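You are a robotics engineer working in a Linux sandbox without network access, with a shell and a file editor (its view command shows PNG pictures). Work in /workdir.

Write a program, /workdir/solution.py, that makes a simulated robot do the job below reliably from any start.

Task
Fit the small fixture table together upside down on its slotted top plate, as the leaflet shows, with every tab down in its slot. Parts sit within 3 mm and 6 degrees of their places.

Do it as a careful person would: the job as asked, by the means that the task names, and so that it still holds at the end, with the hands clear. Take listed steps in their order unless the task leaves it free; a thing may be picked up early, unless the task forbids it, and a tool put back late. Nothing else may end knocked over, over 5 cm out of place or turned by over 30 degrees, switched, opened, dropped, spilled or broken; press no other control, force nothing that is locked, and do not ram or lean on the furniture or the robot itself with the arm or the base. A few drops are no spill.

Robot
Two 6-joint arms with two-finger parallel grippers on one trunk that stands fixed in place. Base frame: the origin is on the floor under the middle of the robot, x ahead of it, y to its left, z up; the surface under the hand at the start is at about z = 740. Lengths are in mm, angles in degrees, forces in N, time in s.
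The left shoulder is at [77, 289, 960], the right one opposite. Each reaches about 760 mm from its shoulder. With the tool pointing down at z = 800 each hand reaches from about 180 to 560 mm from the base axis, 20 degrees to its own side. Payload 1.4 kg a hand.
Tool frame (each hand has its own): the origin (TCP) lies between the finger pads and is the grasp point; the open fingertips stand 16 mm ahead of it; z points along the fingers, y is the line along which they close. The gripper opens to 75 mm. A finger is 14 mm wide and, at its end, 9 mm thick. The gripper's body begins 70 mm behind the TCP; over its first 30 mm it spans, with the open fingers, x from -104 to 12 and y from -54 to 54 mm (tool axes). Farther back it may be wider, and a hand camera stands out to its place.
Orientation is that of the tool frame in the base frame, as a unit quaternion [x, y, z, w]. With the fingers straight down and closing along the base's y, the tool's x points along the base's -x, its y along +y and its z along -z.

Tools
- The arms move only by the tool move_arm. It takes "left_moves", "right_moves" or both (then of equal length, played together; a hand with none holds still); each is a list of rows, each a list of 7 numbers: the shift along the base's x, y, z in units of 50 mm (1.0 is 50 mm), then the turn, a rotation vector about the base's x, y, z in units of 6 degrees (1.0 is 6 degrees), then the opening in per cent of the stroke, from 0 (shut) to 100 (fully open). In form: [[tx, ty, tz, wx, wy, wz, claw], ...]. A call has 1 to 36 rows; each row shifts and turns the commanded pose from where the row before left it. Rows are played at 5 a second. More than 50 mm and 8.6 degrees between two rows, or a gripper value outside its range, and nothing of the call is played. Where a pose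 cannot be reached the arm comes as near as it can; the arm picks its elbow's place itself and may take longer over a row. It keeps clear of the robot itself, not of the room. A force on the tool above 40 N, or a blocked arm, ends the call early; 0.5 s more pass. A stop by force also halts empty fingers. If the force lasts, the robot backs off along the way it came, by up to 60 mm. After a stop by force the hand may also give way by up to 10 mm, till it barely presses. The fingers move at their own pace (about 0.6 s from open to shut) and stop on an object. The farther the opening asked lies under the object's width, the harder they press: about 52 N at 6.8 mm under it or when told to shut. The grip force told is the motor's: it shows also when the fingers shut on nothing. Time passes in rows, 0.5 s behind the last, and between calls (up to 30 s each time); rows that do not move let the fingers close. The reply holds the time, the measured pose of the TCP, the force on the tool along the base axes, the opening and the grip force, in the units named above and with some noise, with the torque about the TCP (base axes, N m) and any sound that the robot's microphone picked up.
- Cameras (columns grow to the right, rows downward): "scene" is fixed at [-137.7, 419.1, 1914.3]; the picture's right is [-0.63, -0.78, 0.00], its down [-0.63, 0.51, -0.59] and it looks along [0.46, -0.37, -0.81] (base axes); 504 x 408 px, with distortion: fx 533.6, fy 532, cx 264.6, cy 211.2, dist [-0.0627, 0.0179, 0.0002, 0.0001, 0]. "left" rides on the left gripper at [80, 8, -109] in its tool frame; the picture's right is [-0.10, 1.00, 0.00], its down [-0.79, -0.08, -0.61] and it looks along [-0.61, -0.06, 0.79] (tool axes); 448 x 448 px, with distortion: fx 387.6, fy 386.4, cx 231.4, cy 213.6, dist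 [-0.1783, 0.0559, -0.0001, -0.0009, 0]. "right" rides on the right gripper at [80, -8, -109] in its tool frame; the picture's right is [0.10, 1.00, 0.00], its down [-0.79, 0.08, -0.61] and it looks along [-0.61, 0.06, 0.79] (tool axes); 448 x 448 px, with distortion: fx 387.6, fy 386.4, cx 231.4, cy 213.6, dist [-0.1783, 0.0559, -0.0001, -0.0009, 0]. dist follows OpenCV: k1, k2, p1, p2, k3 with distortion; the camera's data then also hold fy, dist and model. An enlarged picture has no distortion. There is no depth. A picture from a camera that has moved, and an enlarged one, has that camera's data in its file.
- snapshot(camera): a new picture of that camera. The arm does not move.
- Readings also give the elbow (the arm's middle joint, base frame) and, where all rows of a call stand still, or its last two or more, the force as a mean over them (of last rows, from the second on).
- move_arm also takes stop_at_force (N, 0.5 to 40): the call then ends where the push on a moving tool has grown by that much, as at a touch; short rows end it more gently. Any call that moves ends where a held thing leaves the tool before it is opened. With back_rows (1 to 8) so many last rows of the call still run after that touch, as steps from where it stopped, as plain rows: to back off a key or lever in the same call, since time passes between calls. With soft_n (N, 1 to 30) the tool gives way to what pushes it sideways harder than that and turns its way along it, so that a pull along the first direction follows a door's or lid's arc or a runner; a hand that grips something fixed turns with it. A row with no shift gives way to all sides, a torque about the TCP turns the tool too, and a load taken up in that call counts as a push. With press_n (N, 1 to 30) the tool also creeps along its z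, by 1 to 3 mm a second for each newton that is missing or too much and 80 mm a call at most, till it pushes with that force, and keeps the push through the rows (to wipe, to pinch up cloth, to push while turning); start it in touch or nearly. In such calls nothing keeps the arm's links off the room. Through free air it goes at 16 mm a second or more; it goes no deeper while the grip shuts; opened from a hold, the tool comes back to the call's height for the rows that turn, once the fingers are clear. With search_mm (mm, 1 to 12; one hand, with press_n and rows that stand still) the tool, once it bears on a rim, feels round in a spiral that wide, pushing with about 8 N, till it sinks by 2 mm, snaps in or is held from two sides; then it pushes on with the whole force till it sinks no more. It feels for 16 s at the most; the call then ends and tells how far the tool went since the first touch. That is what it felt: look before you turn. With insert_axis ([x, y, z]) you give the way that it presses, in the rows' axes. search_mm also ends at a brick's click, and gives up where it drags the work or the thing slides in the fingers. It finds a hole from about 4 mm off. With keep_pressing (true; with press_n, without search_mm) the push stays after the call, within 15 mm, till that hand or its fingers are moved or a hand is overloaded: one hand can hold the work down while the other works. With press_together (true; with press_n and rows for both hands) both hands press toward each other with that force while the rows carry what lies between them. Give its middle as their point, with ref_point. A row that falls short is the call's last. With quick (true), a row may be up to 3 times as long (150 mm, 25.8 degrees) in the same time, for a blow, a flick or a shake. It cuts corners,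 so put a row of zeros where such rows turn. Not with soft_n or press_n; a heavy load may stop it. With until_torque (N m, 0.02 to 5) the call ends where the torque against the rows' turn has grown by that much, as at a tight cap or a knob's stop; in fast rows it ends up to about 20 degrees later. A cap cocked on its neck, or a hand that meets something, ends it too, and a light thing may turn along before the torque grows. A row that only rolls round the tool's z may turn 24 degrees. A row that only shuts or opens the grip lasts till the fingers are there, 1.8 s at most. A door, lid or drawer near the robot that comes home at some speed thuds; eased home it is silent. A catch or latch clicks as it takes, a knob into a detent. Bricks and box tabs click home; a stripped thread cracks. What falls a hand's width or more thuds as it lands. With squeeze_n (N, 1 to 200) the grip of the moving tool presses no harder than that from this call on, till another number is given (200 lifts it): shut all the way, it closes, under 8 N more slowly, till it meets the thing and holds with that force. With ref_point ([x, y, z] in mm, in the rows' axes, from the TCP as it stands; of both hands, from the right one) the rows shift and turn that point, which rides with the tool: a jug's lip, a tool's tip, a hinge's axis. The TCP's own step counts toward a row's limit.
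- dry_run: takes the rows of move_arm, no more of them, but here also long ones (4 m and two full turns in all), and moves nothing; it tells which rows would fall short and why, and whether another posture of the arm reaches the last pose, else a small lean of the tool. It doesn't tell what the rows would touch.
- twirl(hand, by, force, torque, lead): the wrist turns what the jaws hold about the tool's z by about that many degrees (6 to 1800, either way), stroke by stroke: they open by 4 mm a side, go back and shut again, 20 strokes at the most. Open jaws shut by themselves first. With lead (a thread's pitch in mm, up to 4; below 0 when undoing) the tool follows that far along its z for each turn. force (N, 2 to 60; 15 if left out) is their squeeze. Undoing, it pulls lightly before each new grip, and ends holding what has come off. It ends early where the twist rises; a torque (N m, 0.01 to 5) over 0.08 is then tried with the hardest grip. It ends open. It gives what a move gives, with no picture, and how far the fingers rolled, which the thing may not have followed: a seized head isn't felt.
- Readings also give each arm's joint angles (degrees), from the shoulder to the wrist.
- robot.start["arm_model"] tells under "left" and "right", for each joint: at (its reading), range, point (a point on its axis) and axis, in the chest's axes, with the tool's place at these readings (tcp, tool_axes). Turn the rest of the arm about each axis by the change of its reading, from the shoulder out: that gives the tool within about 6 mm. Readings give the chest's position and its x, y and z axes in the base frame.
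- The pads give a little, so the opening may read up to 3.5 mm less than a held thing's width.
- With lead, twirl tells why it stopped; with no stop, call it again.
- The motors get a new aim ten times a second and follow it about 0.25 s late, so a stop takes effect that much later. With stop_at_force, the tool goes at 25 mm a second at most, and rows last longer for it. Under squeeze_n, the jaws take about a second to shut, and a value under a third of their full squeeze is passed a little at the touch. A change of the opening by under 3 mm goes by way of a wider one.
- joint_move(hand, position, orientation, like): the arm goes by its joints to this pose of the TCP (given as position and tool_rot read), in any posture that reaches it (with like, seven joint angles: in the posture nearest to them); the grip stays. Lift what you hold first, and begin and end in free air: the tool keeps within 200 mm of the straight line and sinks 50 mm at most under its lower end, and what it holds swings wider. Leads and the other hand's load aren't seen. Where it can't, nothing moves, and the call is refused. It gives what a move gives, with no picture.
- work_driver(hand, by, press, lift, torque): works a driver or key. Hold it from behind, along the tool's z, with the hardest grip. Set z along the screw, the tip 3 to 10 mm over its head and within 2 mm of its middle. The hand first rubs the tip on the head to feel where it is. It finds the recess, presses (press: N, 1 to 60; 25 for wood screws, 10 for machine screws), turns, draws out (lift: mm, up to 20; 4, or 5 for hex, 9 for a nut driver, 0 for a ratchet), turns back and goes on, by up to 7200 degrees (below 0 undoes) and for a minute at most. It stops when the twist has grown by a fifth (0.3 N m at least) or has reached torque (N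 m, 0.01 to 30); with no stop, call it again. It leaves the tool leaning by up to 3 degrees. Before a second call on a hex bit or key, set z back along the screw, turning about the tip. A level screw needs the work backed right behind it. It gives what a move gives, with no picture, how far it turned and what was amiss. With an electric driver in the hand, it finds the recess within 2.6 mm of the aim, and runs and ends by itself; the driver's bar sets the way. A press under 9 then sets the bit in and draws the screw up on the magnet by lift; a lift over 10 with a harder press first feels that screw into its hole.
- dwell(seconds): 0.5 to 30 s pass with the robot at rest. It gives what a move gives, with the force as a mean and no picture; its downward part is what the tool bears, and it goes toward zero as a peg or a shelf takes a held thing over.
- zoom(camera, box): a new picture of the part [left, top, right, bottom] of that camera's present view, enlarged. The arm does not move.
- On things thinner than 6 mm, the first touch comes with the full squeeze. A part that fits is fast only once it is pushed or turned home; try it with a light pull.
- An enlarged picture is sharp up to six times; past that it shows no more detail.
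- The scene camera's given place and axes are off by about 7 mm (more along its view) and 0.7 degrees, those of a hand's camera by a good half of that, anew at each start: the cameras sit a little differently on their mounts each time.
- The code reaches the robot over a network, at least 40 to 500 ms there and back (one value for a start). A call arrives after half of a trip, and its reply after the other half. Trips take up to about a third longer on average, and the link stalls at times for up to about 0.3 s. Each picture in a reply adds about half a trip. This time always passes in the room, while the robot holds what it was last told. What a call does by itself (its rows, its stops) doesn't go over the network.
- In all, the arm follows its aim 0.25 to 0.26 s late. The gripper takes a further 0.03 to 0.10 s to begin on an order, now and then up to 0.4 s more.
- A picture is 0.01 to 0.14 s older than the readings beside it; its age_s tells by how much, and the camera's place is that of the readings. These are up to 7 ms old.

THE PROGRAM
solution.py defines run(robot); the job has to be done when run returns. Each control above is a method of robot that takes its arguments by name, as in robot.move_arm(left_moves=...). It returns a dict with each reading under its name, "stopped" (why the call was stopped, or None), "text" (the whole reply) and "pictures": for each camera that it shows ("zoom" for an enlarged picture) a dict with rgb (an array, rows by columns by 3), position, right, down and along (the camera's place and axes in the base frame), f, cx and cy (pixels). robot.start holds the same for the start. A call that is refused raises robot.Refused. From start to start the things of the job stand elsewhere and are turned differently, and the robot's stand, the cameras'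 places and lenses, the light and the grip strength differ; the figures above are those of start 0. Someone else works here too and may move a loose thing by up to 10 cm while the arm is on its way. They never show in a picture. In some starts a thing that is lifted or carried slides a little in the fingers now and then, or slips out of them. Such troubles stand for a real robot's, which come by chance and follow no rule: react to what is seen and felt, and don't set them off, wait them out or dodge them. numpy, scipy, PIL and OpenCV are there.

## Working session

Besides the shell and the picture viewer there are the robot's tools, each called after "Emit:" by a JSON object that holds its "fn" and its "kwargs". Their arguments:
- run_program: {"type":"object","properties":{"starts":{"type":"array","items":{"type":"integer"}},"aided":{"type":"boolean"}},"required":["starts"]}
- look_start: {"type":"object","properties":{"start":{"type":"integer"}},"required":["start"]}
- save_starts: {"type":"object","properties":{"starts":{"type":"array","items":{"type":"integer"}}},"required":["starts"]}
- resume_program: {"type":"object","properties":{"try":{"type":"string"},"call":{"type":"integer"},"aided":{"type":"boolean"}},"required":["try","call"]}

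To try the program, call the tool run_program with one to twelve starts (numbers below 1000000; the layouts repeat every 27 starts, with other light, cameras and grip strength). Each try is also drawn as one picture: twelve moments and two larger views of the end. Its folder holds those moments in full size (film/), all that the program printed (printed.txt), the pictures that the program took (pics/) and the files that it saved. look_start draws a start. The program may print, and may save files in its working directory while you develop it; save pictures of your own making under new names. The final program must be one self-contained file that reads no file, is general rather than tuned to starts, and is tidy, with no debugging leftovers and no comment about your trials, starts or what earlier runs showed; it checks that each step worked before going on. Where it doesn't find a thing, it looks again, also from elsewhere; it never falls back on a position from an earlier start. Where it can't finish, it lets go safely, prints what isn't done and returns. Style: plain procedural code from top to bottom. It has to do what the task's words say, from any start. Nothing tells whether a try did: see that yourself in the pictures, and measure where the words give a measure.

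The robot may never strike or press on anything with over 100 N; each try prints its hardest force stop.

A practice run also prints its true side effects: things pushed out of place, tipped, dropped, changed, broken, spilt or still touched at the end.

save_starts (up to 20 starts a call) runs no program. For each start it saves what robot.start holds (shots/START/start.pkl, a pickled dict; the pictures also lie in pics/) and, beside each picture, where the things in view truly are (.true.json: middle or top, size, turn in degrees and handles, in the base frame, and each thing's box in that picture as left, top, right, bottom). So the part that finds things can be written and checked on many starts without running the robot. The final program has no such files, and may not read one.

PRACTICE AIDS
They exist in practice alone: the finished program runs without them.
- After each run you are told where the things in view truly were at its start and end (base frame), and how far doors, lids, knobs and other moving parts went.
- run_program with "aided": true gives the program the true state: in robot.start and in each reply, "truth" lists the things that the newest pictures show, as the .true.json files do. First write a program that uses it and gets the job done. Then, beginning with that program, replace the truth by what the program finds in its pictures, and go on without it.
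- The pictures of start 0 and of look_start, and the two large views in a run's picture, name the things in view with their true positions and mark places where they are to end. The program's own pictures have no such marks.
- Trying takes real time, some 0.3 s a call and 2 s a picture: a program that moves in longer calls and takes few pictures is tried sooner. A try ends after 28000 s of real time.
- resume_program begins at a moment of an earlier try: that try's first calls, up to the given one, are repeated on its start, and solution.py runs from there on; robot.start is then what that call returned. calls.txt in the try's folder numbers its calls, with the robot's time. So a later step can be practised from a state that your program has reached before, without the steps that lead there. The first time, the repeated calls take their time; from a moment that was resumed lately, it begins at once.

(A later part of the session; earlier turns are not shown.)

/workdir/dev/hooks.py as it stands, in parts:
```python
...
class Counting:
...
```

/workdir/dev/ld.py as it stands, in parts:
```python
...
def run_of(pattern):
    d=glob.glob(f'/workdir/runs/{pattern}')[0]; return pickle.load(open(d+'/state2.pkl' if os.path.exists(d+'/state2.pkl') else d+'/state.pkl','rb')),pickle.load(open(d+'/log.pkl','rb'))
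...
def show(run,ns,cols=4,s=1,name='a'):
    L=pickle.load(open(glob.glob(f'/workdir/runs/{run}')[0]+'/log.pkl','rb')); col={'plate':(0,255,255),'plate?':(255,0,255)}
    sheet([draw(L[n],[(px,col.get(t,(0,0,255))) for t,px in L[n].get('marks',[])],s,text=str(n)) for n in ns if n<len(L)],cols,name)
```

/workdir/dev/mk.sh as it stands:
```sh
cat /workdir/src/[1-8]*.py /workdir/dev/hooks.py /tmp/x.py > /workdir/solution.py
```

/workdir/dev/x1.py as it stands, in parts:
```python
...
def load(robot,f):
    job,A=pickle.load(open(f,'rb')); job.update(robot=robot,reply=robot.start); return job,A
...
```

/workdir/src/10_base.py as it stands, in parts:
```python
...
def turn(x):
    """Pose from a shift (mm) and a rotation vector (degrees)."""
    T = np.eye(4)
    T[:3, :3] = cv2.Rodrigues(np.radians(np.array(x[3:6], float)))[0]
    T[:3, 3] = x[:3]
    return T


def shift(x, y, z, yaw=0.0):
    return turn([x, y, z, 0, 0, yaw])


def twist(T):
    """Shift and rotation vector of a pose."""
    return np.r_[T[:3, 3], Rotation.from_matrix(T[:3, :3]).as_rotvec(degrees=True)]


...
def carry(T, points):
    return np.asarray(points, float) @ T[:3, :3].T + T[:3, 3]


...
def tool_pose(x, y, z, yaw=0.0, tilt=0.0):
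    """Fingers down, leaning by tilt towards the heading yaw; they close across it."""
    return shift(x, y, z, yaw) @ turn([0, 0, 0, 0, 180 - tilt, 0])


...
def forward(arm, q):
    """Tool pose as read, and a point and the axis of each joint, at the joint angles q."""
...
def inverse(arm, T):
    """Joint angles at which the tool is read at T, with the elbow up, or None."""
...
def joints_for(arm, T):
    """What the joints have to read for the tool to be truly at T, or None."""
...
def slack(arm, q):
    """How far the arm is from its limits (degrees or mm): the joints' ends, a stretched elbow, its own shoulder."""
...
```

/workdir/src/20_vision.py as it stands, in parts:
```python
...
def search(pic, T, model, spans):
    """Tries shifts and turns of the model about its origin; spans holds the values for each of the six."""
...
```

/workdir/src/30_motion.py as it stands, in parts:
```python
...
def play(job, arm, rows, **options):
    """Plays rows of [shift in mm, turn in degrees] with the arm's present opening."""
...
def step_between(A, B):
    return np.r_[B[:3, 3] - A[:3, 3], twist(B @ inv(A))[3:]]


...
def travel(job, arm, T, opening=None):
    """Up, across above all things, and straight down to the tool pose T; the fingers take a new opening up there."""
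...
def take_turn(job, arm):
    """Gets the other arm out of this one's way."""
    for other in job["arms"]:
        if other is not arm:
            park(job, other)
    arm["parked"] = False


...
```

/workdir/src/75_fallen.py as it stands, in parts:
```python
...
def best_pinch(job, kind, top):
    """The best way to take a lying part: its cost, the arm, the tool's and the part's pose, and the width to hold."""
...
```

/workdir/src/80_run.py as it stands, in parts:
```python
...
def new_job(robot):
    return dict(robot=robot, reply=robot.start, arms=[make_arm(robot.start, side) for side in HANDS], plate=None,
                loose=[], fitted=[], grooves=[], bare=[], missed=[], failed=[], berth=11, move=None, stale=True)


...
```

Emit:
{"fn": "run_program", "kwargs": {"starts": [2,9,3,12]}}

```text
start 2: the program crashed; ended at 1229 s after 667 calls; force stops 0; side effects: none; picture: runs/049_start2/film.png
truly, at the start (base frame, mm): long rib middle [404.0, 307.0, 767.0], turned 0.0 degrees; long rib middle [404.0, 261.0, 767.0], turned 0.0 degrees; cross rib middle [444.0, -125.0, 767.0], turned 0.0 degrees; cross rib middle [444.0, -165.0, 767.0], turned 0.0 degrees; cross rib middle [444.0, -205.0, 767.0], turned 0.0 degrees; cross rib middle [444.0, -245.0, 767.0], turned 0.0 degrees; long apron middle [404.0, 399.0, 767.0], turned 0.0 degrees; long apron middle [404.0, 353.0, 767.0], turned 0.0 degrees; short apron middle [444.0, -285.0, 767.0], turned 0.0 degrees; short apron middle [444.0, -325.0, 767.0], turned 0.0 degrees; square leg middle [350.0, -408.0, 785.0], turned -42.0 degrees; square leg middle [296.0, -135.0, 785.0], turned -79.0 degrees; square leg middle [243.0, -203.0, 785.0], turned -157.0 degrees; square leg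 middle [320.0, -349.0, 785.0], turned 165.0 degrees; drive roll middle [309.0, -575.0, 746.0], turned -90.0 degrees; pressure arm middle [396.0, -600.0, 754.0], turned -86.0 degrees
truly, at the end (base frame, mm): long rib middle [350.0, 60.0, 761.0], turned -90.0 degrees; long rib middle [428.0, 60.0, 761.0], turned -90.0 degrees; cross rib middle [389.0, 34.0, 761.0], turned 0.0 degrees; cross rib middle [389.0, -19.0, 761.0], turned 0.0 degrees; long apron middle [465.0, 60.0, 761.0], turned -90.0 degrees; long apron middle [313.0, 60.0, 761.0], turned -90.0 degrees; short apron middle [389.0, 176.0, 761.0], turned 0.0 degrees; short apron middle [389.0, -56.0, 761.0], turned 0.0 degrees; square leg middle [446.0, -38.0, 791.0], turned 0.0 degrees; square leg middle [340.0, -117.0, 768.0], turned 180.0 degrees; square leg middle [447.0, 157.0, 791.0], turned -90.0 degrees; square leg middle [331.0, -38.0, 791.0], turned 180.0 degrees; drive roll middle [309.0, -575.0, 746.0], turned -90.0 degrees; pressure arm middle [396.0, -600.0, 754.0], turned -86.0 degrees; drive roll middle [309.0, -655.0, 746.0], turned -90.0 degrees; pressure arm middle [470.0, -600.0, 754.0], turned -97.0 degrees
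159 s: forced drop
169 s: a leg is not where it was
949 s: no leg is to be seen
1132 s: the fingers closed on no fallen leg
Traceback (most recent call last):
  File "solution.py", line 2105, in run
    try: work(job)
         ~~~~^^^^^
  File "solution.py", line 2023, in work
    take_step(job)
    ~~~~~~~~~^^^^^
  File "solution.py", line 1981, in take_step
    survey(job)
    ~~~~~~^^^^^
  File "solution.py", line 1096, in survey
    take_stock(job, pics)
    ~~~~~~~~~~^^^^^^^^^^^
  File "solution.py", line 1065, in take_stock
    legs = [T for T in find_legs(pics) if off_plate(job, T)]
                       ~~~~~~~~~^^^^^^
  File "solution.py", line 565, in find_legs
    guesses = [guess for pic in pics for guess in leg_guesses(pic) if leg_is_plain(pic, guess[1])]
                                                  ~~~~~~~~~~~^^^^^
  File "solution.py", line 530, in leg_guesses
    blue, seen, low = lay_flat(pic, BENCH + LEG_HIGH, step, 2)
                      ~~~~~~~~^^^^^^^^^^^^^^^^^^^^^^^^^^^^^^^^
  File "solution.py", line 439, in lay_flat
    low, high = spots.min(0)[:2], spots.max(0)[:2]
                ~~~~~~~~~^^^
ValueError: zero-size array to reduction operation minimum which has no identity

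start 9: the program ran to its end; ended at 192 s after 77 calls; force stops 0; side effects: none; picture: runs/049_start9/film.png
truly, at the start (base frame, mm): long rib middle [504.0, 307.0, 767.0], turned 0.0 degrees; long rib middle [504.0, 261.0, 767.0], turned 0.0 degrees; cross rib middle [544.0, -125.0, 767.0], turned 0.0 degrees; cross rib middle [544.0, -165.0, 767.0], turned 0.0 degrees; cross rib middle [544.0, -205.0, 767.0], turned 0.0 degrees; cross rib middle [544.0, -245.0, 767.0], turned 0.0 degrees; long apron middle [504.0, 399.0, 767.0], turned 0.0 degrees; long apron middle [504.0, 353.0, 767.0], turned 0.0 degrees; short apron middle [544.0, -285.0, 767.0], turned 0.0 degrees; short apron middle [544.0, -325.0, 767.0], turned 0.0 degrees; square leg middle [423.0, -155.0, 785.0], turned 143.0 degrees; square leg middle [335.0, -299.0, 785.0], turned -117.0 degrees; square leg middle [369.0, -42.0, 785.0], turned 95.0 degrees; square leg middle [413.0, -364.0, 785.0], turned -135.0 degrees; drive roll middle [409.0, -575.0, 746.0], turned -90.0 degrees; drive roll middle [409.0, -655.0, 746.0], turned -90.0 degrees
truly, at the end (base frame, mm): long rib middle [504.0, 307.0, 767.0], turned 0.0 degrees; long rib middle [504.0, 261.0, 767.0], turned 0.0 degrees; cross rib middle [544.0, -125.0, 767.0], turned 0.0 degrees; cross rib middle [544.0, -165.0, 767.0], turned 0.0 degrees; cross rib middle [544.0, -205.0, 767.0], turned 0.0 degrees; cross rib middle [544.0, -245.0, 767.0], turned 0.0 degrees; long apron middle [504.0, 399.0, 767.0], turned 0.0 degrees; long apron middle [504.0, 353.0, 767.0], turned 0.0 degrees; short apron middle [544.0, -285.0, 767.0], turned 0.0 degrees; short apron middle [544.0, -325.0, 767.0], turned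 0.0 degrees; square leg middle [425.0, -154.0, 785.0], turned 134.0 degrees; square leg middle [335.0, -299.0, 785.0], turned -117.0 degrees; square leg middle [369.0, -42.0, 785.0], turned 95.0 degrees; square leg middle [413.0, -364.0, 785.0], turned -135.0 degrees; drive roll middle [409.0, -575.0, 746.0], turned -90.0 degrees; drive roll middle [409.0, -655.0, 746.0], turned -90.0 degrees
177 s: forced drop
recovered

start 3: the program ran to its end; ended at 189 s after 77 calls; force stops 0; side effects: none; picture: runs/049_start3/film.png
truly, at the start (base frame, mm): long rib middle [454.0, 357.0, 767.0], turned 0.0 degrees; long rib middle [454.0, 311.0, 767.0], turned 0.0 degrees; cross rib middle [494.0, -75.0, 767.0], turned 0.0 degrees; cross rib middle [494.0, -115.0, 767.0], turned 0.0 degrees; cross rib middle [494.0, -155.0, 767.0], turned 0.0 degrees; cross rib middle [494.0, -195.0, 767.0], turned 0.0 degrees; long apron middle [454.0, 449.0, 767.0], turned 0.0 degrees; long apron middle [454.0, 403.0, 767.0], turned 0.0 degrees; short apron middle [494.0, -235.0, 767.0], turned 0.0 degrees; short apron middle [494.0, -275.0, 767.0], turned 0.0 degrees; square leg middle [369.0, -117.0, 785.0], turned 4.0 degrees; square leg middle [307.0, 100.0, 785.0], turned -69.0 degrees; square leg middle [289.0, 41.0, 785.0], turned -138.0 degrees; square leg middle [368.0, -62.0, 785.0], turned 28.0 degrees; drive roll middle [359.0, -525.0, 746.0], turned -90.0 degrees; slotted top plate middle [439.0, 110.0, 743.0], turned -90.0 degrees
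truly, at the end (base frame, mm): long rib middle [454.0, 357.0, 767.0], turned 0.0 degrees; long rib middle [454.0, 311.0, 767.0], turned 0.0 degrees; cross rib middle [494.0, -75.0, 767.0], turned 0.0 degrees; cross rib middle [494.0, -115.0, 767.0], turned 0.0 degrees; cross rib middle [494.0, -155.0, 767.0], turned 0.0 degrees; cross rib middle [494.0, -195.0, 767.0], turned 0.0 degrees; long apron middle [454.0, 449.0, 767.0], turned 0.0 degrees; long apron middle [454.0, 403.0, 767.0], turned 0.0 degrees; short apron middle [494.0, -235.0, 767.0], turned 0.0 degrees; short apron middle [494.0, -275.0, 767.0], turned 0.0 degrees; square leg middle [368.0, -119.0, 785.0], turned -1.0 degrees; square leg middle [307.0, 100.0, 785.0], turned -69.0 degrees; square leg middle [289.0, 41.0, 785.0], turned -138.0 degrees; square leg middle [368.0, -62.0, 785.0], turned 28.0 degrees; drive roll middle [359.0, -525.0, 746.0], turned -90.0 degrees; drive roll middle [359.0, -605.0, 746.0], turned -90.0 degrees
175 s: forced drop
recovered

start 12: the program ran to its end; ended at 189 s after 76 calls; force stops 0; side effects: none; picture: runs/049_start12/film.png
truly, at the start (base frame, mm): long rib middle [454.0, 307.0, 767.0], turned 0.0 degrees; long rib middle [454.0, 261.0, 767.0], turned 0.0 degrees; cross rib middle [494.0, -125.0, 767.0], turned 0.0 degrees; cross rib middle [494.0, -165.0, 767.0], turned 0.0 degrees; cross rib middle [494.0, -205.0, 767.0], turned 0.0 degrees; cross rib middle [494.0, -245.0, 767.0], turned 0.0 degrees; long apron middle [454.0, 399.0, 767.0], turned 0.0 degrees; long apron middle [454.0, 353.0, 767.0], turned 0.0 degrees; short apron middle [494.0, -285.0, 767.0], turned 0.0 degrees; short apron middle [494.0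, -325.0, 767.0], turned 0.0 degrees; square leg middle [600.0, 16.0, 785.0], turned 60.0 degrees; square leg middle [351.0, -346.0, 785.0], turned 0.0 degrees; drive roll middle [359.0, -575.0, 746.0], turned -90.0 degrees; pressure arm middle [446.0, -600.0, 754.0], turned -86.0 degrees; slotted top plate middle [439.0, 60.0, 743.0], turned -90.0 degrees; drive roll middle [359.0, -655.0, 746.0], turned -90.0 degrees
truly, at the end (base frame, mm): long rib middle [454.0, 307.0, 767.0], turned 0.0 degrees; long rib middle [454.0, 261.0, 767.0], turned 0.0 degrees; cross rib middle [494.0, -125.0, 767.0], turned 0.0 degrees; cross rib middle [494.0, -165.0, 767.0], turned 0.0 degrees; cross rib middle [494.0, -205.0, 767.0], turned 0.0 degrees; cross rib middle [494.0, -245.0, 767.0], turned 0.0 degrees; long apron middle [454.0, 399.0, 767.0], turned 0.0 degrees; long apron middle [454.0, 353.0, 767.0], turned 0.0 degrees; short apron middle [494.0, -285.0, 767.0], turned 0.0 degrees; short apron middle [494.0, -325.0, 767.0], turned 0.0 degrees; square leg middle [600.0, 16.0, 785.0], turned 60.0 degrees; square leg middle [351.0, -346.0, 785.0], turned 0.0 degrees; drive roll middle [359.0, -575.0, 746.0], turned -90.0 degrees; drive roll middle [359.0, -655.0, 746.0], turned -90.0 degrees; pressure arm middle [446.0, -600.0, 754.0], turned -86.0 degrees; pressure arm middle [520.0, -600.0, 754.0], turned -97.0 degrees
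174 s: forced drop
recovered
```

```bash
cd /workdir; grep -n "FORCED\|MISHAP\|FALLEN\|MOVE\|fallen\|lying\|pinch\|drag" runs/049_start2/log.txt | cut -c1-150; tail -30 runs/049_start2/calls.txt | cut -c1-100 | awk 'NR%3==0'; python3 -c "
exec(open('/workdir/dev/ld.py').read())
job,L=run_of('049_start2'); print(len(L))
for p in L[-24:]: print(p['n'],p['side'],p['joints'].round(),p['camera'][:3,3].round(),p['camera'][:3,2].round(2))
"
```

```text
7:FORCED leg right [ 293. -133.] [ 0.  0. 22. 19. 20.  0.] False
8: 159.4 MISHAP  forced drop
9: 168.7 MISHAP  a leg is not where it was
10:---- call 157 FALLEN leg [ 293. -133.  830.] pics 71
11: 316.9 fallen #71 0.00 [ 414.9 -196.2  775.     0.     0.   104. ]
12: 320.3 fallen #72 0.09 [ 167.2 -135.7  782.9    0.    -0.    90.9]
13: 324.7 fallen #73 0.20 [ 142.9 -125.   767.     0.    -0.    90.8]
14: 328.7 fallen #74 0.48 [336.1 -57.2 772.2  -0.   -0.    1.2]
15:---- call 165 FALLEN leg [ 323. -152.  873.] pics 75
16: 332.1 fallen #75 0.00 [ 437.6 -226.   775.     0.     0.    96. ]
17: 336.0 fallen #76 0.19 [ 157.5 -137.5  792.9   -0.     0.    91. ]
18: 341.2 fallen #77 0.00 [404.  -69.9 775.    0.    0.    8. ]
19: 345.9 fallen #78 0.48 [338.  -57.7 771.8  -0.   -0.    1.2]
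21: 345.9 MOVE  long rib left (20, 0.0) [392.5 266.4] [420.3  65. ] seat 
45: 400.3 MOVE  long rib left (20, 0.0) [392.1 311.2] [343.4  64.2] seat 
69: 448.9 MOVE  cross rib right (28, 0.0) [ 440.2 -118.5] [380.9 143.6] seat 
86: 499.5 MOVE  cross rib right (20, 0.0) [ 440.8 -162.2] [382.9  37.2] seat 
103: 533.3 MOVE  cross rib right (20, 0.0) [ 441.6 -201.5] [380.7  91.4] seat 
121: 572.5 MOVE  cross rib right (20, 0.0) [ 442.6 -241.5] [382.5 -13.6] seat 
138: 608.6 MOVE  long apron left (20, 0.0) [393.1 404.4] [457.4  65.8] seat 
161: 658.8 MOVE  long apron left (20, 0.0) [393.7 357.6] [305.7  63.8] seat 
185: 706.6 MOVE  short apron right (42, 0.0) [ 443.6 -279.7] [379.6 180.6] seat 
208: 766.3 MOVE  short apron right (12, 0.0) [ 444.1 -320.4] [383.5 -51.4] seat 
231: 811.0 MOVE  leg right (20, 0.0) [ 351.9 -404.3] [440.8 -31.6] seat 
251: 854.6 MOVE  leg left (20, 0.0) [ 240.  -200.8] [438.9 161.1] seat 
271: 906.8 MOVE  leg right (20, 0.0) [ 319.9 -346.4] [326.3 -33.3] seat 
290: 948.8 MISHAP  no leg is to be seen
291:---- call 571 FALLEN leg [ 293. -133.  830.] pics 185
292:1093.6 fallen #185 0.67 [ 321.8 -123.5  801.4   -0.     0.   170.7]
293:1099.7 fallen #186 0.14 [ 162.6 -174.3  800.9    0.    -0.    90.9]
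294:1105.2 fallen #187 0.00 [ 138.9 -148.7  775.     0.     0.    88. ]
295:1109.6 fallen #188 0.96 [ 331.5 -113.7  783.1  -13.5    3.7  162.6]
297:1123.3 lying #189 0.92 [ 328.9 -111.7  787.2  -13.4    3.3  159.8]
298:1130.5 pinch  [-0.   0.3 86.9 -0.7  0.   0.4]
299:1131.7 pinched  [ 0.6 -0.1 85.9 -0.5 -0.3  0.4] 0.0
300:1131.7 MISHAP  the fingers closed on no fallen leg
640 1203.9 s snapshot
643 1209.2 s move_arm
646 1215.7 s move_arm
649 1217.1 s snapshot
652 1219.4 s move_arm
655 1220.7 s snapshot
658 1222.8 s move_arm
661 1224.4 s snapshot
664 1226.8 s move_arm
667 1228.4 s snapshot
228
204 right [ 9.  9. 80. 77. 91.  0.] [ 273. -272. 1130.] [ 0.76  0.19 -0.62]
205 right [-11.  10.  80.  77.  91.   0.] [ 271. -349. 1131.] [ 0.78 -0.08 -0.62]
206 right [-30. -21. 107.  84.  91.   1.] [ 110. -338. 1137.] [ 0.68 -0.33 -0.66]
207 right [-10. -21. 108.  84.  91.   1.] [ 118. -318. 1134.] [ 0.75 -0.07 -0.66]
208 right [  8. -21. 107.  84.  90.  -0.] [ 123. -298. 1135.] [ 0.73  0.18 -0.66]
209 right [ 29. -22. 107.  84.  90.   0.] [ 116. -276. 1135.] [ 0.62  0.42 -0.66]
210 right [ 48. -22. 107.  84.  90.  -0.] [ 106. -258. 1135.] [ 0.44  0.61 -0.66]
211 right [19. 10. 79. 77. 90.  1.] [ 264. -232. 1132.] [ 0.71  0.32 -0.62]
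212 right [-1. 10. 80. 76. 91.  0.] [ 277. -310. 1129.] [ 0.78  0.05 -0.62]
213 right [-20.  10.  81.  76.  91.   1.] [ 260. -382. 1126.] [ 0.75 -0.22 -0.62]
214 right [-11.  30.  61.  71.  90.   1.] [ 372. -364. 1087.] [ 0.82 -0.09 -0.56]
215 right [ 9. 30. 63. 70. 90.  1.] [ 374. -252. 1079.] [ 0.8   0.2  -0.57]
216 right [29. 31. 60. 70. 90.  0.] [ 344. -149. 1083.] [ 0.69  0.46 -0.56]
217 left [  1.   4.  57.  88. 109.  19.] [ 236.  290. 1216.] [ 0.87  0.37 -0.34]
218 left [  4.   9.  48.  88. 112.  20.] [ 260.  280. 1223.] [ 0.9   0.36 -0.26]
219 left [  5.  13.  42.  88. 114.  21.] [ 276.  276. 1226.] [ 0.9   0.38 -0.2 ]
220 left [  5.  15.  39.  87. 115.  22.] [ 285.  275. 1227.] [ 0.9   0.4  -0.17]
221 left [  4.  16.  37.  87. 116.  23.] [ 293.  276. 1227.] [ 0.89  0.43 -0.14]
222 left [  4.  17.  35.  87. 117.  24.] [ 300.  278. 1227.] [ 0.88  0.46 -0.12]
223 left [  3.  18.  31.  87. 119.  25.] [ 307.  282. 1231.] [ 0.86  0.51 -0.07]
224 left [  3.  19.  29.  87. 122.  26.] [ 312.  282. 1234.] [ 0.84  0.55 -0.02]
225 left [  3.  19.  28.  87. 123.  27.] [ 312.  281. 1237.] [0.83 0.56 0.01]
226 left [  4.  19.  24.  87. 125.  27.] [ 313.  279. 1244.] [0.82 0.57 0.06]
227 left [  3.  19.  22.  87. 127.  29.] [ 313.  282. 1250.] [0.78 0.61 0.12]
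```

```bash
cd /workdir; sed -n '571,600p' runs/049_start2/calls.txt | cut -c1-100 | tr '\n' ';'; ls runs/049_start2 | head -20; python3 -c "
exec(open('/workdir/dev/ld.py').read())
job,L=run_of('049_start2'); print(len(L))
for p in L[185:196]: print(p['n'],p['t'],p['side'],p['joints'].round(),p['camera'][:3,3].round(),p['camera'][:3,2].round(2))
print([a['range'] for a in job['arms']][0].T)
job=pickle.load(open('runs/049_start2/states/571.pkl','rb'))
top=turn([328.9,-111.7,787.2,-13.4,3.3,159.8])
c,arm,T,pose,w=best_pinch(job,'leg',top); print(c,arm['side'],twist(T),[joints_for(arm,shift(0,0,h)@T).round() for h in (0,45,90,130)])
show('049_start2',[71,72,73,74,185,188,189,190],4,1)"
```

```text
571 1060.8 s snapshot;572 1093.6 s move_arm;573 1093.8 s snapshot;574 1099.7 s move_arm;575 1099.8 s snapshot;576 1105.2 s move_arm;577 1105.3 s snapshot;578 1109.6 s move_arm;579 1109.7 s snapshot;580 1116.6 s move_arm;581 1123.3 s move_arm;582 1123.4 s snapshot;583 1128.7 s move_arm;584 1129.6 s move_arm;585 1130.5 s move_arm;586 1131.7 s move_arm;587 1132.9 s move_arm;588 1133.8 s move_arm;589 1136.1 s move_arm;590 1141.0 s move_arm;591 1141.1 s snapshot;592 1142.1 s move_arm;593 1142.2 s snapshot;594 1143.1 s move_arm;595 1143.2 s snapshot;596 1144.2 s move_arm;597 1144.3 s snapshot;598 1145.3 s move_arm;599 1145.4 s snapshot;600 1146.5 s move_arm;calls.txt
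film
film.png
log.pkl
log.txt
pics
printed.txt
solution.py
state.pkl
states
228
185 1093.6 right [ 33. -18. 115.  81.  90.  -1.] [ 119. -273. 1108.] [ 0.49  0.42 -0.77]
186 1099.7 right [ 58. -10. 109.  80.  90.  24.] [  79. -186. 1110.] [ 0.48  0.41 -0.78]
187 1105.2 right [ 12. -10. 109.  80.  90. -23.] [ 184. -329. 1111.] [ 0.49  0.41 -0.77]
188 1109.6 right [34.  3. 96. 79. 90. -1.] [ 199. -215. 1112.] [ 0.48  0.42 -0.77]
189 1123.3 left [59. 49. 50. 71. 97. 43.] [ 202.  -66. 1003.] [ 0.69 -0.27 -0.67]
190 1141.0 left [  4.  -3.  75.  88. 101.  12.] [ 193.  290. 1195.] [ 0.84  0.14 -0.53]
191 1142.1 left [  6.  -2.  73.  87. 101.  12.] [ 199.  284. 1198.] [ 0.86  0.12 -0.5 ]
192 1143.1 left [  6.  -0.  69.  88. 102.  13.] [ 208.  282. 1202.] [ 0.86  0.13 -0.49]
193 1144.2 left [  5.   2.  65.  88. 104.  15.] [ 221.  282. 1205.] [ 0.87  0.18 -0.45]
194 1145.3 left [  4.   4.  62.  88. 104.  16.] [ 229.  284. 1207.] [ 0.87  0.23 -0.44]
195 1146.5 left [  2.   5.  61.  88. 105.  17.] [ 237.  287. 1206.] [ 0.87  0.27 -0.42]
[[-148.  -88.    2.  -88.    2. -118.]
 [ 173.  118.  175.   88.  178.  118.]]
5.76696684824897 left [ 305.84 -103.65  769.84   22.05  128.85  -11.13] [array([ 69.,  40., 112., -14., 125.,  39.]), array([ 69.,  33., 111.,  -6., 125.,  39.]), array([ 68.,  27., 108.,   3., 125.,  38.]), array([ 68.,  23., 104.,  11., 125.,  38.])]
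```

View /workdir/view/a.png

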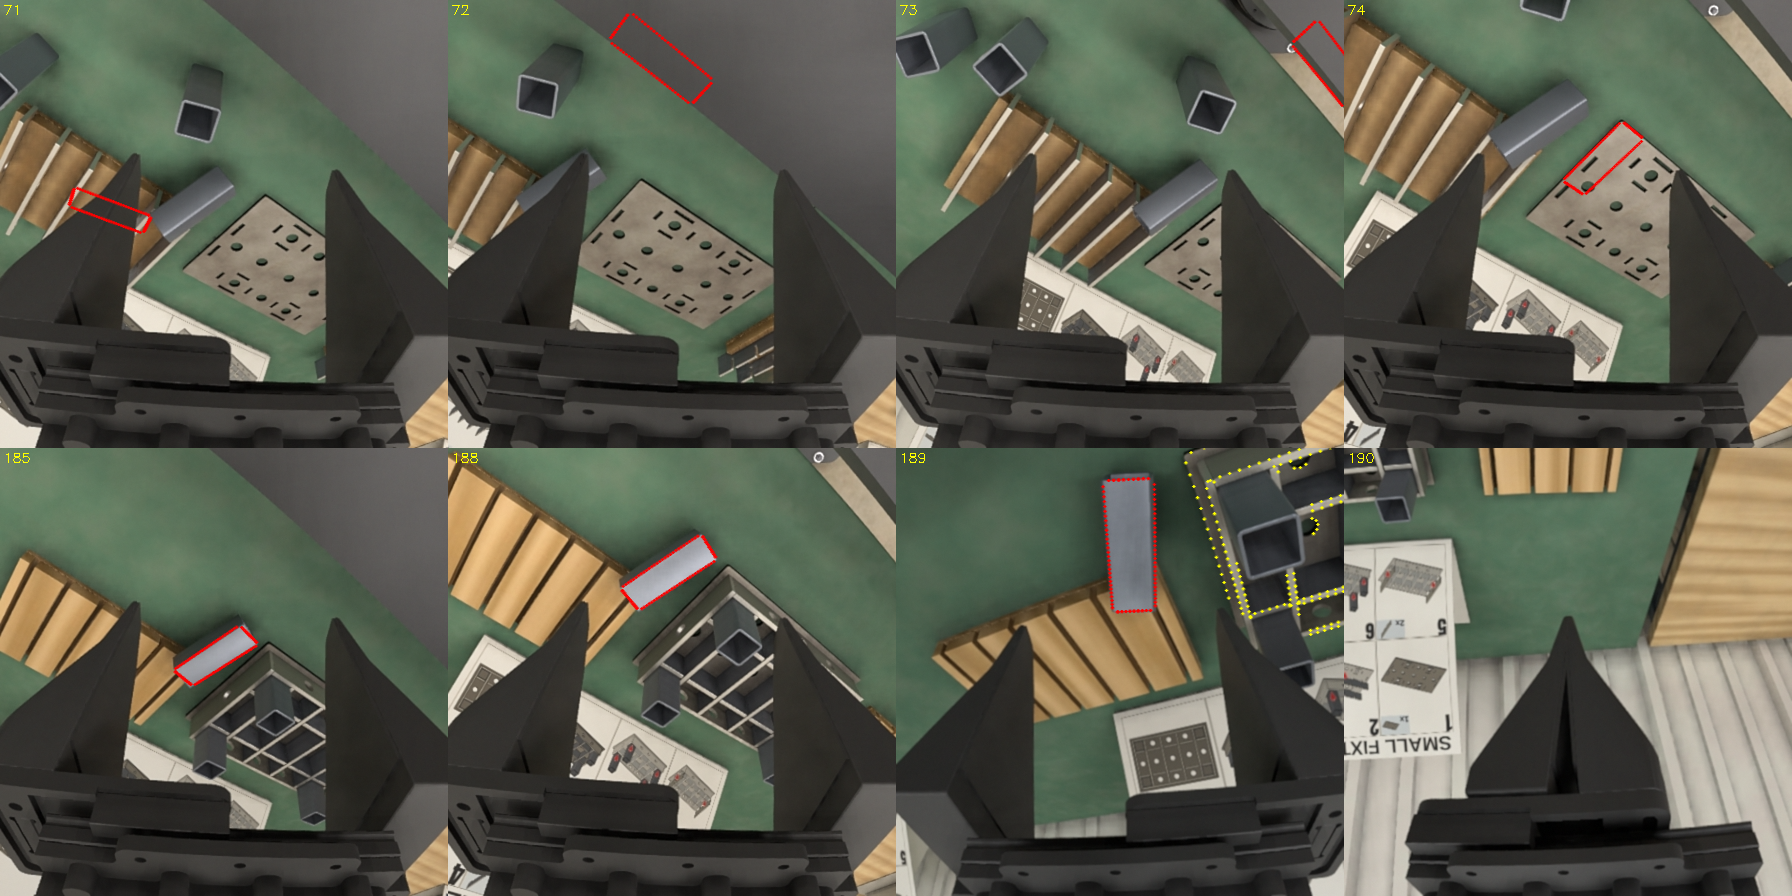

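```bash
cd /workdir; cat > /tmp/x.py <<'E'
def run(robot):
    job=new_job(Counting(robot)); arm=job['arms'][0]
    take_turn(job,arm)
    T=turn([305.84,-103.65,769.84,22.05,128.85,-11.13])
    travel(job,arm,shift(0,0,170)@T)
    print(job['reply']['text'][:200])
    r=robot.dry_run(left_moves=[[0,0,-0.5,0,0,0,100]]*7); print(r['text'], [k for k in r])
    play(job,arm,[[0,0,20,0,0,0]]+[[-20,0,0,0,0,0]]*6); print(job['reply']['text'], [k for k in job['reply']])
    play(job,arm,[[20,0,0,0,0,0]]*2+[[0]*6]*2); print(job['reply']['text'][:300])
E
sh dev/mk.sh
```

```text
(no output)
```

Emit:
{"fn": "run_program", "kwargs": {"starts": [2]}}

```text
start 2: the program ran to its end; ended at 9 s after 5 calls; force stops 0; side effects: none; picture: runs/050_start2/film.png
truly, at the start (base frame, mm): long rib middle [404.0, 307.0, 767.0], turned 0.0 degrees; long rib middle [404.0, 261.0, 767.0], turned 0.0 degrees; cross rib middle [444.0, -125.0, 767.0], turned 0.0 degrees; cross rib middle [444.0, -165.0, 767.0], turned 0.0 degrees; cross rib middle [444.0, -205.0, 767.0], turned 0.0 degrees; cross rib middle [444.0, -245.0, 767.0], turned 0.0 degrees; long apron middle [404.0, 399.0, 767.0], turned 0.0 degrees; long apron middle [404.0, 353.0, 767.0], turned 0.0 degrees; short apron middle [444.0, -285.0, 767.0], turned 0.0 degrees; short apron middle [444.0, -325.0, 767.0], turned 0.0 degrees; square leg middle [350.0, -408.0, 785.0], turned -42.0 degrees; square leg middle [296.0, -135.0, 785.0], turned -79.0 degrees; square leg middle [243.0, -203.0, 785.0], turned -157.0 degrees; square leg middle [320.0, -349.0, 785.0], turned 165.0 degrees; drive roll middle [309.0, -575.0, 746.0], turned -90.0 degrees; pressure arm middle [396.0, -600.0, 754.0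], turned -86.0 degrees
truly, at the end (base frame, mm): long rib middle [404.0, 307.0, 767.0], turned 0.0 degrees; long rib middle [404.0, 261.0, 767.0], turned 0.0 degrees; cross rib middle [444.0, -125.0, 767.0], turned 0.0 degrees; cross rib middle [444.0, -165.0, 767.0], turned 0.0 degrees; cross rib middle [444.0, -205.0, 767.0], turned 0.0 degrees; cross rib middle [444.0, -245.0, 767.0], turned 0.0 degrees; long apron middle [404.0, 399.0, 767.0], turned 0.0 degrees; long apron middle [404.0, 353.0, 767.0], turned 0.0 degrees; short apron middle [444.0, -285.0, 767.0], turned 0.0 degrees; short apron middle [444.0, -325.0, 767.0], turned 0.0 degrees; square leg middle [350.0, -408.0, 785.0], turned -42.0 degrees; square leg middle [243.0, -203.0, 785.0], turned -157.0 degrees; square leg middle [320.0, -349.0, 785.0], turned 165.0 degrees; drive roll middle [309.0, -575.0, 746.0], turned -90.0 degrees; pressure arm middle [396.0, -600.0, 754.0], turned -86.0 degrees; drive roll middle [309.0, -655.0, 746.0], turned -90.0 degrees
t: 5.4
left_position: [307.6, -111.5, 955.9]
left_tool_rot: [0.147, 0.89, -0.096, 0.421]
left_force: [0.1, 0.5, 0.7]
left_mean force: [-1.12, 2.36, 0.61]
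left_ft_torque: [0.05, 0.03, -0.02]
left_gripp
left hand would fall short: row 4, 5, 6, 7 (row 4: the arm would meet the robot's body; short by 9.0 mm and 0.0 degrees; no clear posture reaches the last pose from here; it does with the tool turned by [-9.0, 3.0, -12.0] degrees about the base axes) ['stopped', 'text', 'left hand would fall short', 'pictures']
t: 7.5
left_position: [190.5, -115.8, 972.9]
left_tool_rot: [0.148, 0.889, -0.095, 0.423]
left_force: [0.5, -2.8, 0.6]
left_ft_torque: [-0.01, 0.02, -0.03]
left_gripper_width: 75.0
left_gripper_force: 0.0
left_joint angles: [84.4, 15.4, 0.0, 97.4, 37.0, 133.8, 53.1]
left_elbow: [69.6, 210.4, 1213.2]
right_position: [267.6, -472.4, 984.9]
right_tool_rot: [0.341, 0.94, -0.007, 0.013]
right_force: [1.3, 0.4, 0.8]
right_ft_torque: [-0.04, 0.0, 0.03]
right_gripper_width: 75.1
right_gripper_force: 0.1
right_joint angles: [-39.6, 7.4, 0.0, 95.3, 75.5, 90.3, 0.3]
right_elbow: [100.3, -337.2, 1221.1]
left joints allow a turn about the tool's z of: [180.0, -60.0]
chest position: [0.1, 0.0, 960.0]
chest axes: [[1.0, 0.0, 0.0], [0.0, 1.0, 0.0], [0.0, 0.0, 1.0]] ['stopped', 'text', 't', 'left_position', 'left_tool_rot', 'left_force', 'left_ft_torque', 'left_gripper_width', 'left_gripper_force', 'left_joint angles', 'left_elbow', 'right_position', 'right_tool_rot', 'right_force', 'right_ft_torque', 'right_gripper_width', 'right_gripper_force', 'right_joint angles', 'right_elbow', "left joints allow a turn about the tool's z of", 'chest position', 'chest axes', 'pictures']
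t: 8.9
left_position: [230.3, -112.5, 974.0]
left_tool_rot: [0.147, 0.888, -0.094, 0.425]
left_force: [0.0, -0.3, -0.6]
left_mean force: [-0.64, 0.73, -0.09]
left_ft_torque: [0.01, -0.04, 0.01]
left_gripper_width: 75.0
left_gripper_force: 0.0
left_joint angles: [78.6, 15.2, 0.0, 98.2, 32.0, 131.0, 4
```

```bash
cd /workdir; cat > /tmp/x.py <<'E'
def run(robot):
    import re
    job=new_job(Counting(robot)); arm=job['arms'][0]
    take_turn(job,arm); out=[]
    for x,y,yaw,tilt in ((306,-104,-18,53),(306,-104,0,40),(250,0,-20,35),(250,0,-20,20),(220,-50,-40,20),(220,-50,-70,20),(200,50,0,20),(200,120,0,30),(280,-200,-20,40),(240,-200,-60,20),(330,0,0,55),(330,80,10,55),(200,0,-90,10),(200,0,30,10),(200,-100,-130,30),(290,200,0,50)):
        T=tool_pose(x,y,1010,yaw,tilt)
        if slack(arm,joints_for(arm,T))<0: print(x,y,yaw,tilt,'out'); continue
        A=forward(arm,arm['aim'])[0]; B=forward(arm,joints_for(arm,T))[0]; s=step_between(A,B)/[50,50,50,6,6,6]
        r=robot.dry_run(left_moves=[[*map(float,s),100]]+[[0,0,-0.2,0,0,0,100]]*26)
        m=re.search(r'\(row (\d+): ([^;]*); short by ([\d.]+)',r['text'])
        if not m: print(x,y,yaw,tilt,'free',end=' '); k,short=27,0
        else: k,short=int(m[1]),float(m[3]); print(x,y,yaw,tilt,k,m[2][-22:],short,end=' ')
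        q=inverse(arm,shift(0,0,-10*(k-1)+short)@B)
        if q is not None: print(q.round(),forward(arm,q)[1][3:].round().ravel())
E
sh dev/mk.sh
```

```text
(no output)
```

Emit:
{"fn": "run_program", "kwargs": {"starts": [2]}}

```text
start 2: the program ran to its end; ended at 4 s after 15 calls; force stops 0; side effects: none; picture: runs/051_start2/film.png
truly, at the start (base frame, mm): long rib middle [404.0, 307.0, 767.0], turned 0.0 degrees; long rib middle [404.0, 261.0, 767.0], turned 0.0 degrees; cross rib middle [444.0, -125.0, 767.0], turned 0.0 degrees; cross rib middle [444.0, -165.0, 767.0], turned 0.0 degrees; cross rib middle [444.0, -205.0, 767.0], turned 0.0 degrees; cross rib middle [444.0, -245.0, 767.0], turned 0.0 degrees; long apron middle [404.0, 399.0, 767.0], turned 0.0 degrees; long apron middle [404.0, 353.0, 767.0], turned 0.0 degrees; short apron middle [444.0, -285.0, 767.0], turned 0.0 degrees; short apron middle [444.0, -325.0, 767.0], turned 0.0 degrees; square leg middle [350.0, -408.0, 785.0], turned -42.0 degrees; square leg middle [296.0, -135.0, 785.0], turned -79.0 degrees; square leg middle [243.0, -203.0, 785.0], turned -157.0 degrees; square leg middle [320.0, -349.0, 785.0], turned 165.0 degrees; drive roll middle [309.0, -575.0, 746.0], turned -90.0 degrees; pressure arm middle [396.0, -600.0, 754.0], turned -86.0 degrees
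truly, at the end (base frame, mm): long rib middle [404.0, 307.0, 767.0], turned 0.0 degrees; long rib middle [404.0, 261.0, 767.0], turned 0.0 degrees; cross rib middle [444.0, -125.0, 767.0], turned 0.0 degrees; cross rib middle [444.0, -165.0, 767.0], turned 0.0 degrees; cross rib middle [444.0, -205.0, 767.0], turned 0.0 degrees; cross rib middle [444.0, -245.0, 767.0], turned 0.0 degrees; long apron middle [404.0, 399.0, 767.0], turned 0.0 degrees; long apron middle [404.0, 353.0, 767.0], turned 0.0 degrees; short apron middle [444.0, -285.0, 767.0], turned 0.0 degrees; short apron middle [444.0, -325.0, 767.0], turned 0.0 degrees; square leg middle [350.0, -408.0, 785.0], turned -42.0 degrees; square leg middle [296.0, -135.0, 785.0], turned -79.0 degrees; square leg middle [243.0, -203.0, 785.0], turned -157.0 degrees; square leg middle [320.0, -349.0, 785.0], turned 165.0 degrees; drive roll middle [309.0, -575.0, 746.0], turned -90.0 degrees; pressure arm middle [396.0, -600.0, 754.0], turned -86.0 degrees
306 -104 -18 53 17  meet the robot's body 7.0 [ 69.  26. 110.   1. 128.  36.] [ 187.  -25. 1059.  216.  -99. 1031.  232.  -81.  984.]
306 -104 0 40 20  meet the robot's body 4.0 [ 67.  38.  91.  31. 126.  61.] [ 222.  -79. 1060.  247. -137. 1004.  255. -103.  964.]
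250 0 -20 35 21  meet the robot's body 6.0 [ 64.  14. 131.   7. 114.  39.] [ 179.   52. 1052.  209.  -11. 1006.  214.   12.  959.]
250 0 -20 20 24  meet the robot's body 4.0 [ 59.  24. 120.  17. 103.  38.] [ 224.   25. 1035.  254.  -27.  977.  247.    1.  932.]
220 -50 -40 20 22  meet the robot's body 5.0 [ 66.  26. 112.  22.  99.  25.] [ 198.  -16. 1056.  223.  -73. 1000.  218.  -48.  953.]
220 -50 -70 20 20  meet the robot's body 5.0 [ 65.  23. 111.  24.  88.  -4.] [ 203.   -9. 1075.  230.  -68. 1021.  219.  -47.  974.]
200 50 0 20 24  meet the robot's body 4.0 [ 64.  15. 134.  20. 108.  62.] [ 178.   63. 1036.  202.   16.  971.  197.   49.  930.]
200 120 0 30 22  meet the robot's body 6.0 [ 62.  -5. 152.  16. 116.  59.] [ 145.  139. 1050.  173.   87.  991.  173.  119.  949.]
280 -200 -20 40 out
240 -200 -60 20 out
330 0 0 55 free [ 62.  36. 129. -21. 136.  47.] [199.  38. 952. 234. -29. 915. 249.  -2. 872.]
330 80 10 55 free [ 56.  31. 141. -24. 139.  52.] [199.  92. 954. 240.  32. 912. 250.  64. 871.]
200 0 -90 10 16  meet the robot's body 9.0 [ 66.  16. 109.  44.  86. -24.] [ 194.   -1. 1122.  215.  -49. 1057.  200.  -21. 1014.]
200 0 30 10 20  meet the robot's body 6.0 [ 62.  20. 114.  44. 100.  93.] [ 211.    9. 1079.  230.  -27. 1006.  218.   10.  970.]
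200 -100 -130 30 16  meet the robot's body 5.0 [ 65.  28.  95.  41.  63. -61.] [ 220.  -46. 1112.  244.  -99. 1052.  217.  -79. 1010.]
290 200 0 50 18  meet the robot's body 11.0 [ 37. -26. 165.  -5. 118.  26.] [ 149.  232. 1053.  213.  183. 1030.  219.  199.  979.]
```

```bash
cd /workdir; cat > /tmp/x.py <<'E'
def run(robot):
    import re
    job=new_job(Counting(robot)); arm=job['arms'][1]
    take_turn(job,arm); out=[]
    for x,y,z,yaw,tilt,d,cl in ((270,-20,950,20,45,2,0),(290,-272,950,0,35,2,0),(290,-420,950,0,35,2,0),(270,-520,950,0,35,2,0),(250,-600,950,-10,35,2,0),(250,-700,950,-20,35,2,0),
        (420,-20,780,10,45,0,0),(420,-150,780,0,45,0,0),(420,-450,780,0,45,0,0),(400,-560,780,0,45,0,0),(420,-20,830,10,45,0,0),(320,0,812,60,10,0,60),(320,0,812,85,10,0,60),(320,-520,812,-70,10,0,60)):
        T=tool_pose(x,y,z,yaw,tilt); v=np.zeros(3); v[d]=-10
        if slack(arm,joints_for(arm,T))<0: print(x,y,yaw,tilt,'out'); continue
        A=forward(arm,arm['aim'])[0]; B=forward(arm,joints_for(arm,T))[0]; s=step_between(A,B)/[50,50,50,6,6,6]
        r=robot.dry_run(right_moves=[[*map(float,s),cl]]+[[*map(float,v/50),0,0,0,cl]]*20)
        m=re.search(r'\(row (\d+): ([^;]*); short by ([\d.]+)',r['text'])
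        if not m: print(x,y,yaw,tilt,r['text'][:60],end=' '); k,short=21,0
        else: k,short=int(m[1]),float(m[3]); print(x,y,yaw,tilt,k,m[2][-22:],short,end=' ')
        C=shift(*(v*(k-1-short/10)))@B; print('tcp',C[:3,3].round(),'cam',carry(C,[87,-8,-119]).round())
E
sh dev/mk.sh
```

```text
(no output)
```

Emit:
{"fn": "run_program", "kwargs": {"starts": [9]}}

```text
start 9: the program ran to its end; ended at 9 s after 15 calls; force stops 0; side effects: none; picture: runs/052_start9/film.png
truly, at the start (base frame, mm): long rib middle [504.0, 307.0, 767.0], turned 0.0 degrees; long rib middle [504.0, 261.0, 767.0], turned 0.0 degrees; cross rib middle [544.0, -125.0, 767.0], turned 0.0 degrees; cross rib middle [544.0, -165.0, 767.0], turned 0.0 degrees; cross rib middle [544.0, -205.0, 767.0], turned 0.0 degrees; cross rib middle [544.0, -245.0, 767.0], turned 0.0 degrees; long apron middle [504.0, 399.0, 767.0], turned 0.0 degrees; long apron middle [504.0, 353.0, 767.0], turned 0.0 degrees; short apron middle [544.0, -285.0, 767.0], turned 0.0 degrees; short apron middle [544.0, -325.0, 767.0], turned 0.0 degrees; square leg middle [423.0, -155.0, 785.0], turned 143.0 degrees; square leg middle [335.0, -299.0, 785.0], turned -117.0 degrees; square leg middle [369.0, -42.0, 785.0], turned 95.0 degrees; square leg middle [413.0, -364.0, 785.0], turned -135.0 degrees; drive roll middle [409.0, -575.0, 746.0], turned -90.0 degrees; drive roll middle [409.0, -655.0, 746.0], turned -90.0 degrees
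truly, at the end (base frame, mm): long rib middle [504.0, 307.0, 767.0], turned 0.0 degrees; long rib middle [504.0, 261.0, 767.0], turned 0.0 degrees; cross rib middle [544.0, -125.0, 767.0], turned 0.0 degrees; cross rib middle [544.0, -165.0, 767.0], turned 0.0 degrees; cross rib middle [544.0, -205.0, 767.0], turned 0.0 degrees; cross rib middle [544.0, -245.0, 767.0], turned 0.0 degrees; long apron middle [504.0, 399.0, 767.0], turned 0.0 degrees; long apron middle [504.0, 353.0, 767.0], turned 0.0 degrees; short apron middle [544.0, -285.0, 767.0], turned 0.0 degrees; short apron middle [544.0, -325.0, 767.0], turned 0.0 degrees; square leg middle [423.0, -155.0, 785.0], turned 143.0 degrees; square leg middle [335.0, -299.0, 785.0], turned -117.0 degrees; square leg middle [369.0, -42.0, 785.0], turned 95.0 degrees; square leg middle [413.0, -364.0, 785.0], turned -135.0 degrees; drive roll middle [409.0, -575.0, 746.0], turned -90.0 degrees; drive roll middle [409.0, -655.0, 746.0], turned -90.0 degrees
270 -20 20 45 13  meet the robot's body 10.0 tcp [274. -12. 853.] cam [139. -70. 871.]
290 -272 0 35 15  meet the robot's body 8.0 tcp [ 298. -271.  830.] cam [ 156. -279.  872.]
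290 -420 0 35 15  meet the robot's body 8.0 tcp [ 297. -425.  829.] cam [ 156. -432.  872.]
270 -520 0 35 every row is in reach tcp [ 274. -526.  760.] cam [ 134. -533.  805.]
250 -600 -10 35 every row is in reach tcp [ 253. -607.  761.] cam [ 114. -589.  806.]
250 -700 -20 35 every row is in reach tcp [ 253. -707.  763.] cam [ 118. -665.  807.]
420 -20 10 45 12  meet the robot's body 4.0 tcp [322. -12. 791.] cam [180. -46. 809.]
420 -150 0 45 12  meet the robot's body 5.0 tcp [ 324. -145.  789.] cam [ 178. -153.  807.]
420 -450 0 45 20  meet the robot's body 6.0 tcp [ 245. -455.  789.] cam [  99. -463.  807.]
400 -560 0 45 every row is in reach tcp [ 208. -568.  790.] cam [  61. -575.  809.]
420 -20 10 45 12  meet the robot's body 4.0 tcp [322. -12. 842.] cam [179. -46. 860.]
320 0 60 10 12  meet the robot's body 9.0 tcp [225.   7. 820.] cam [177. -91. 919.]
320 0 85 10 12  meet the robot's body 11.0 tcp [227.   7. 820.] cam [ 224. -102.  920.]
320 -520 -70 10 every row is in reach tcp [ 127. -526.  819.] cam [  81. -427.  918.]
```

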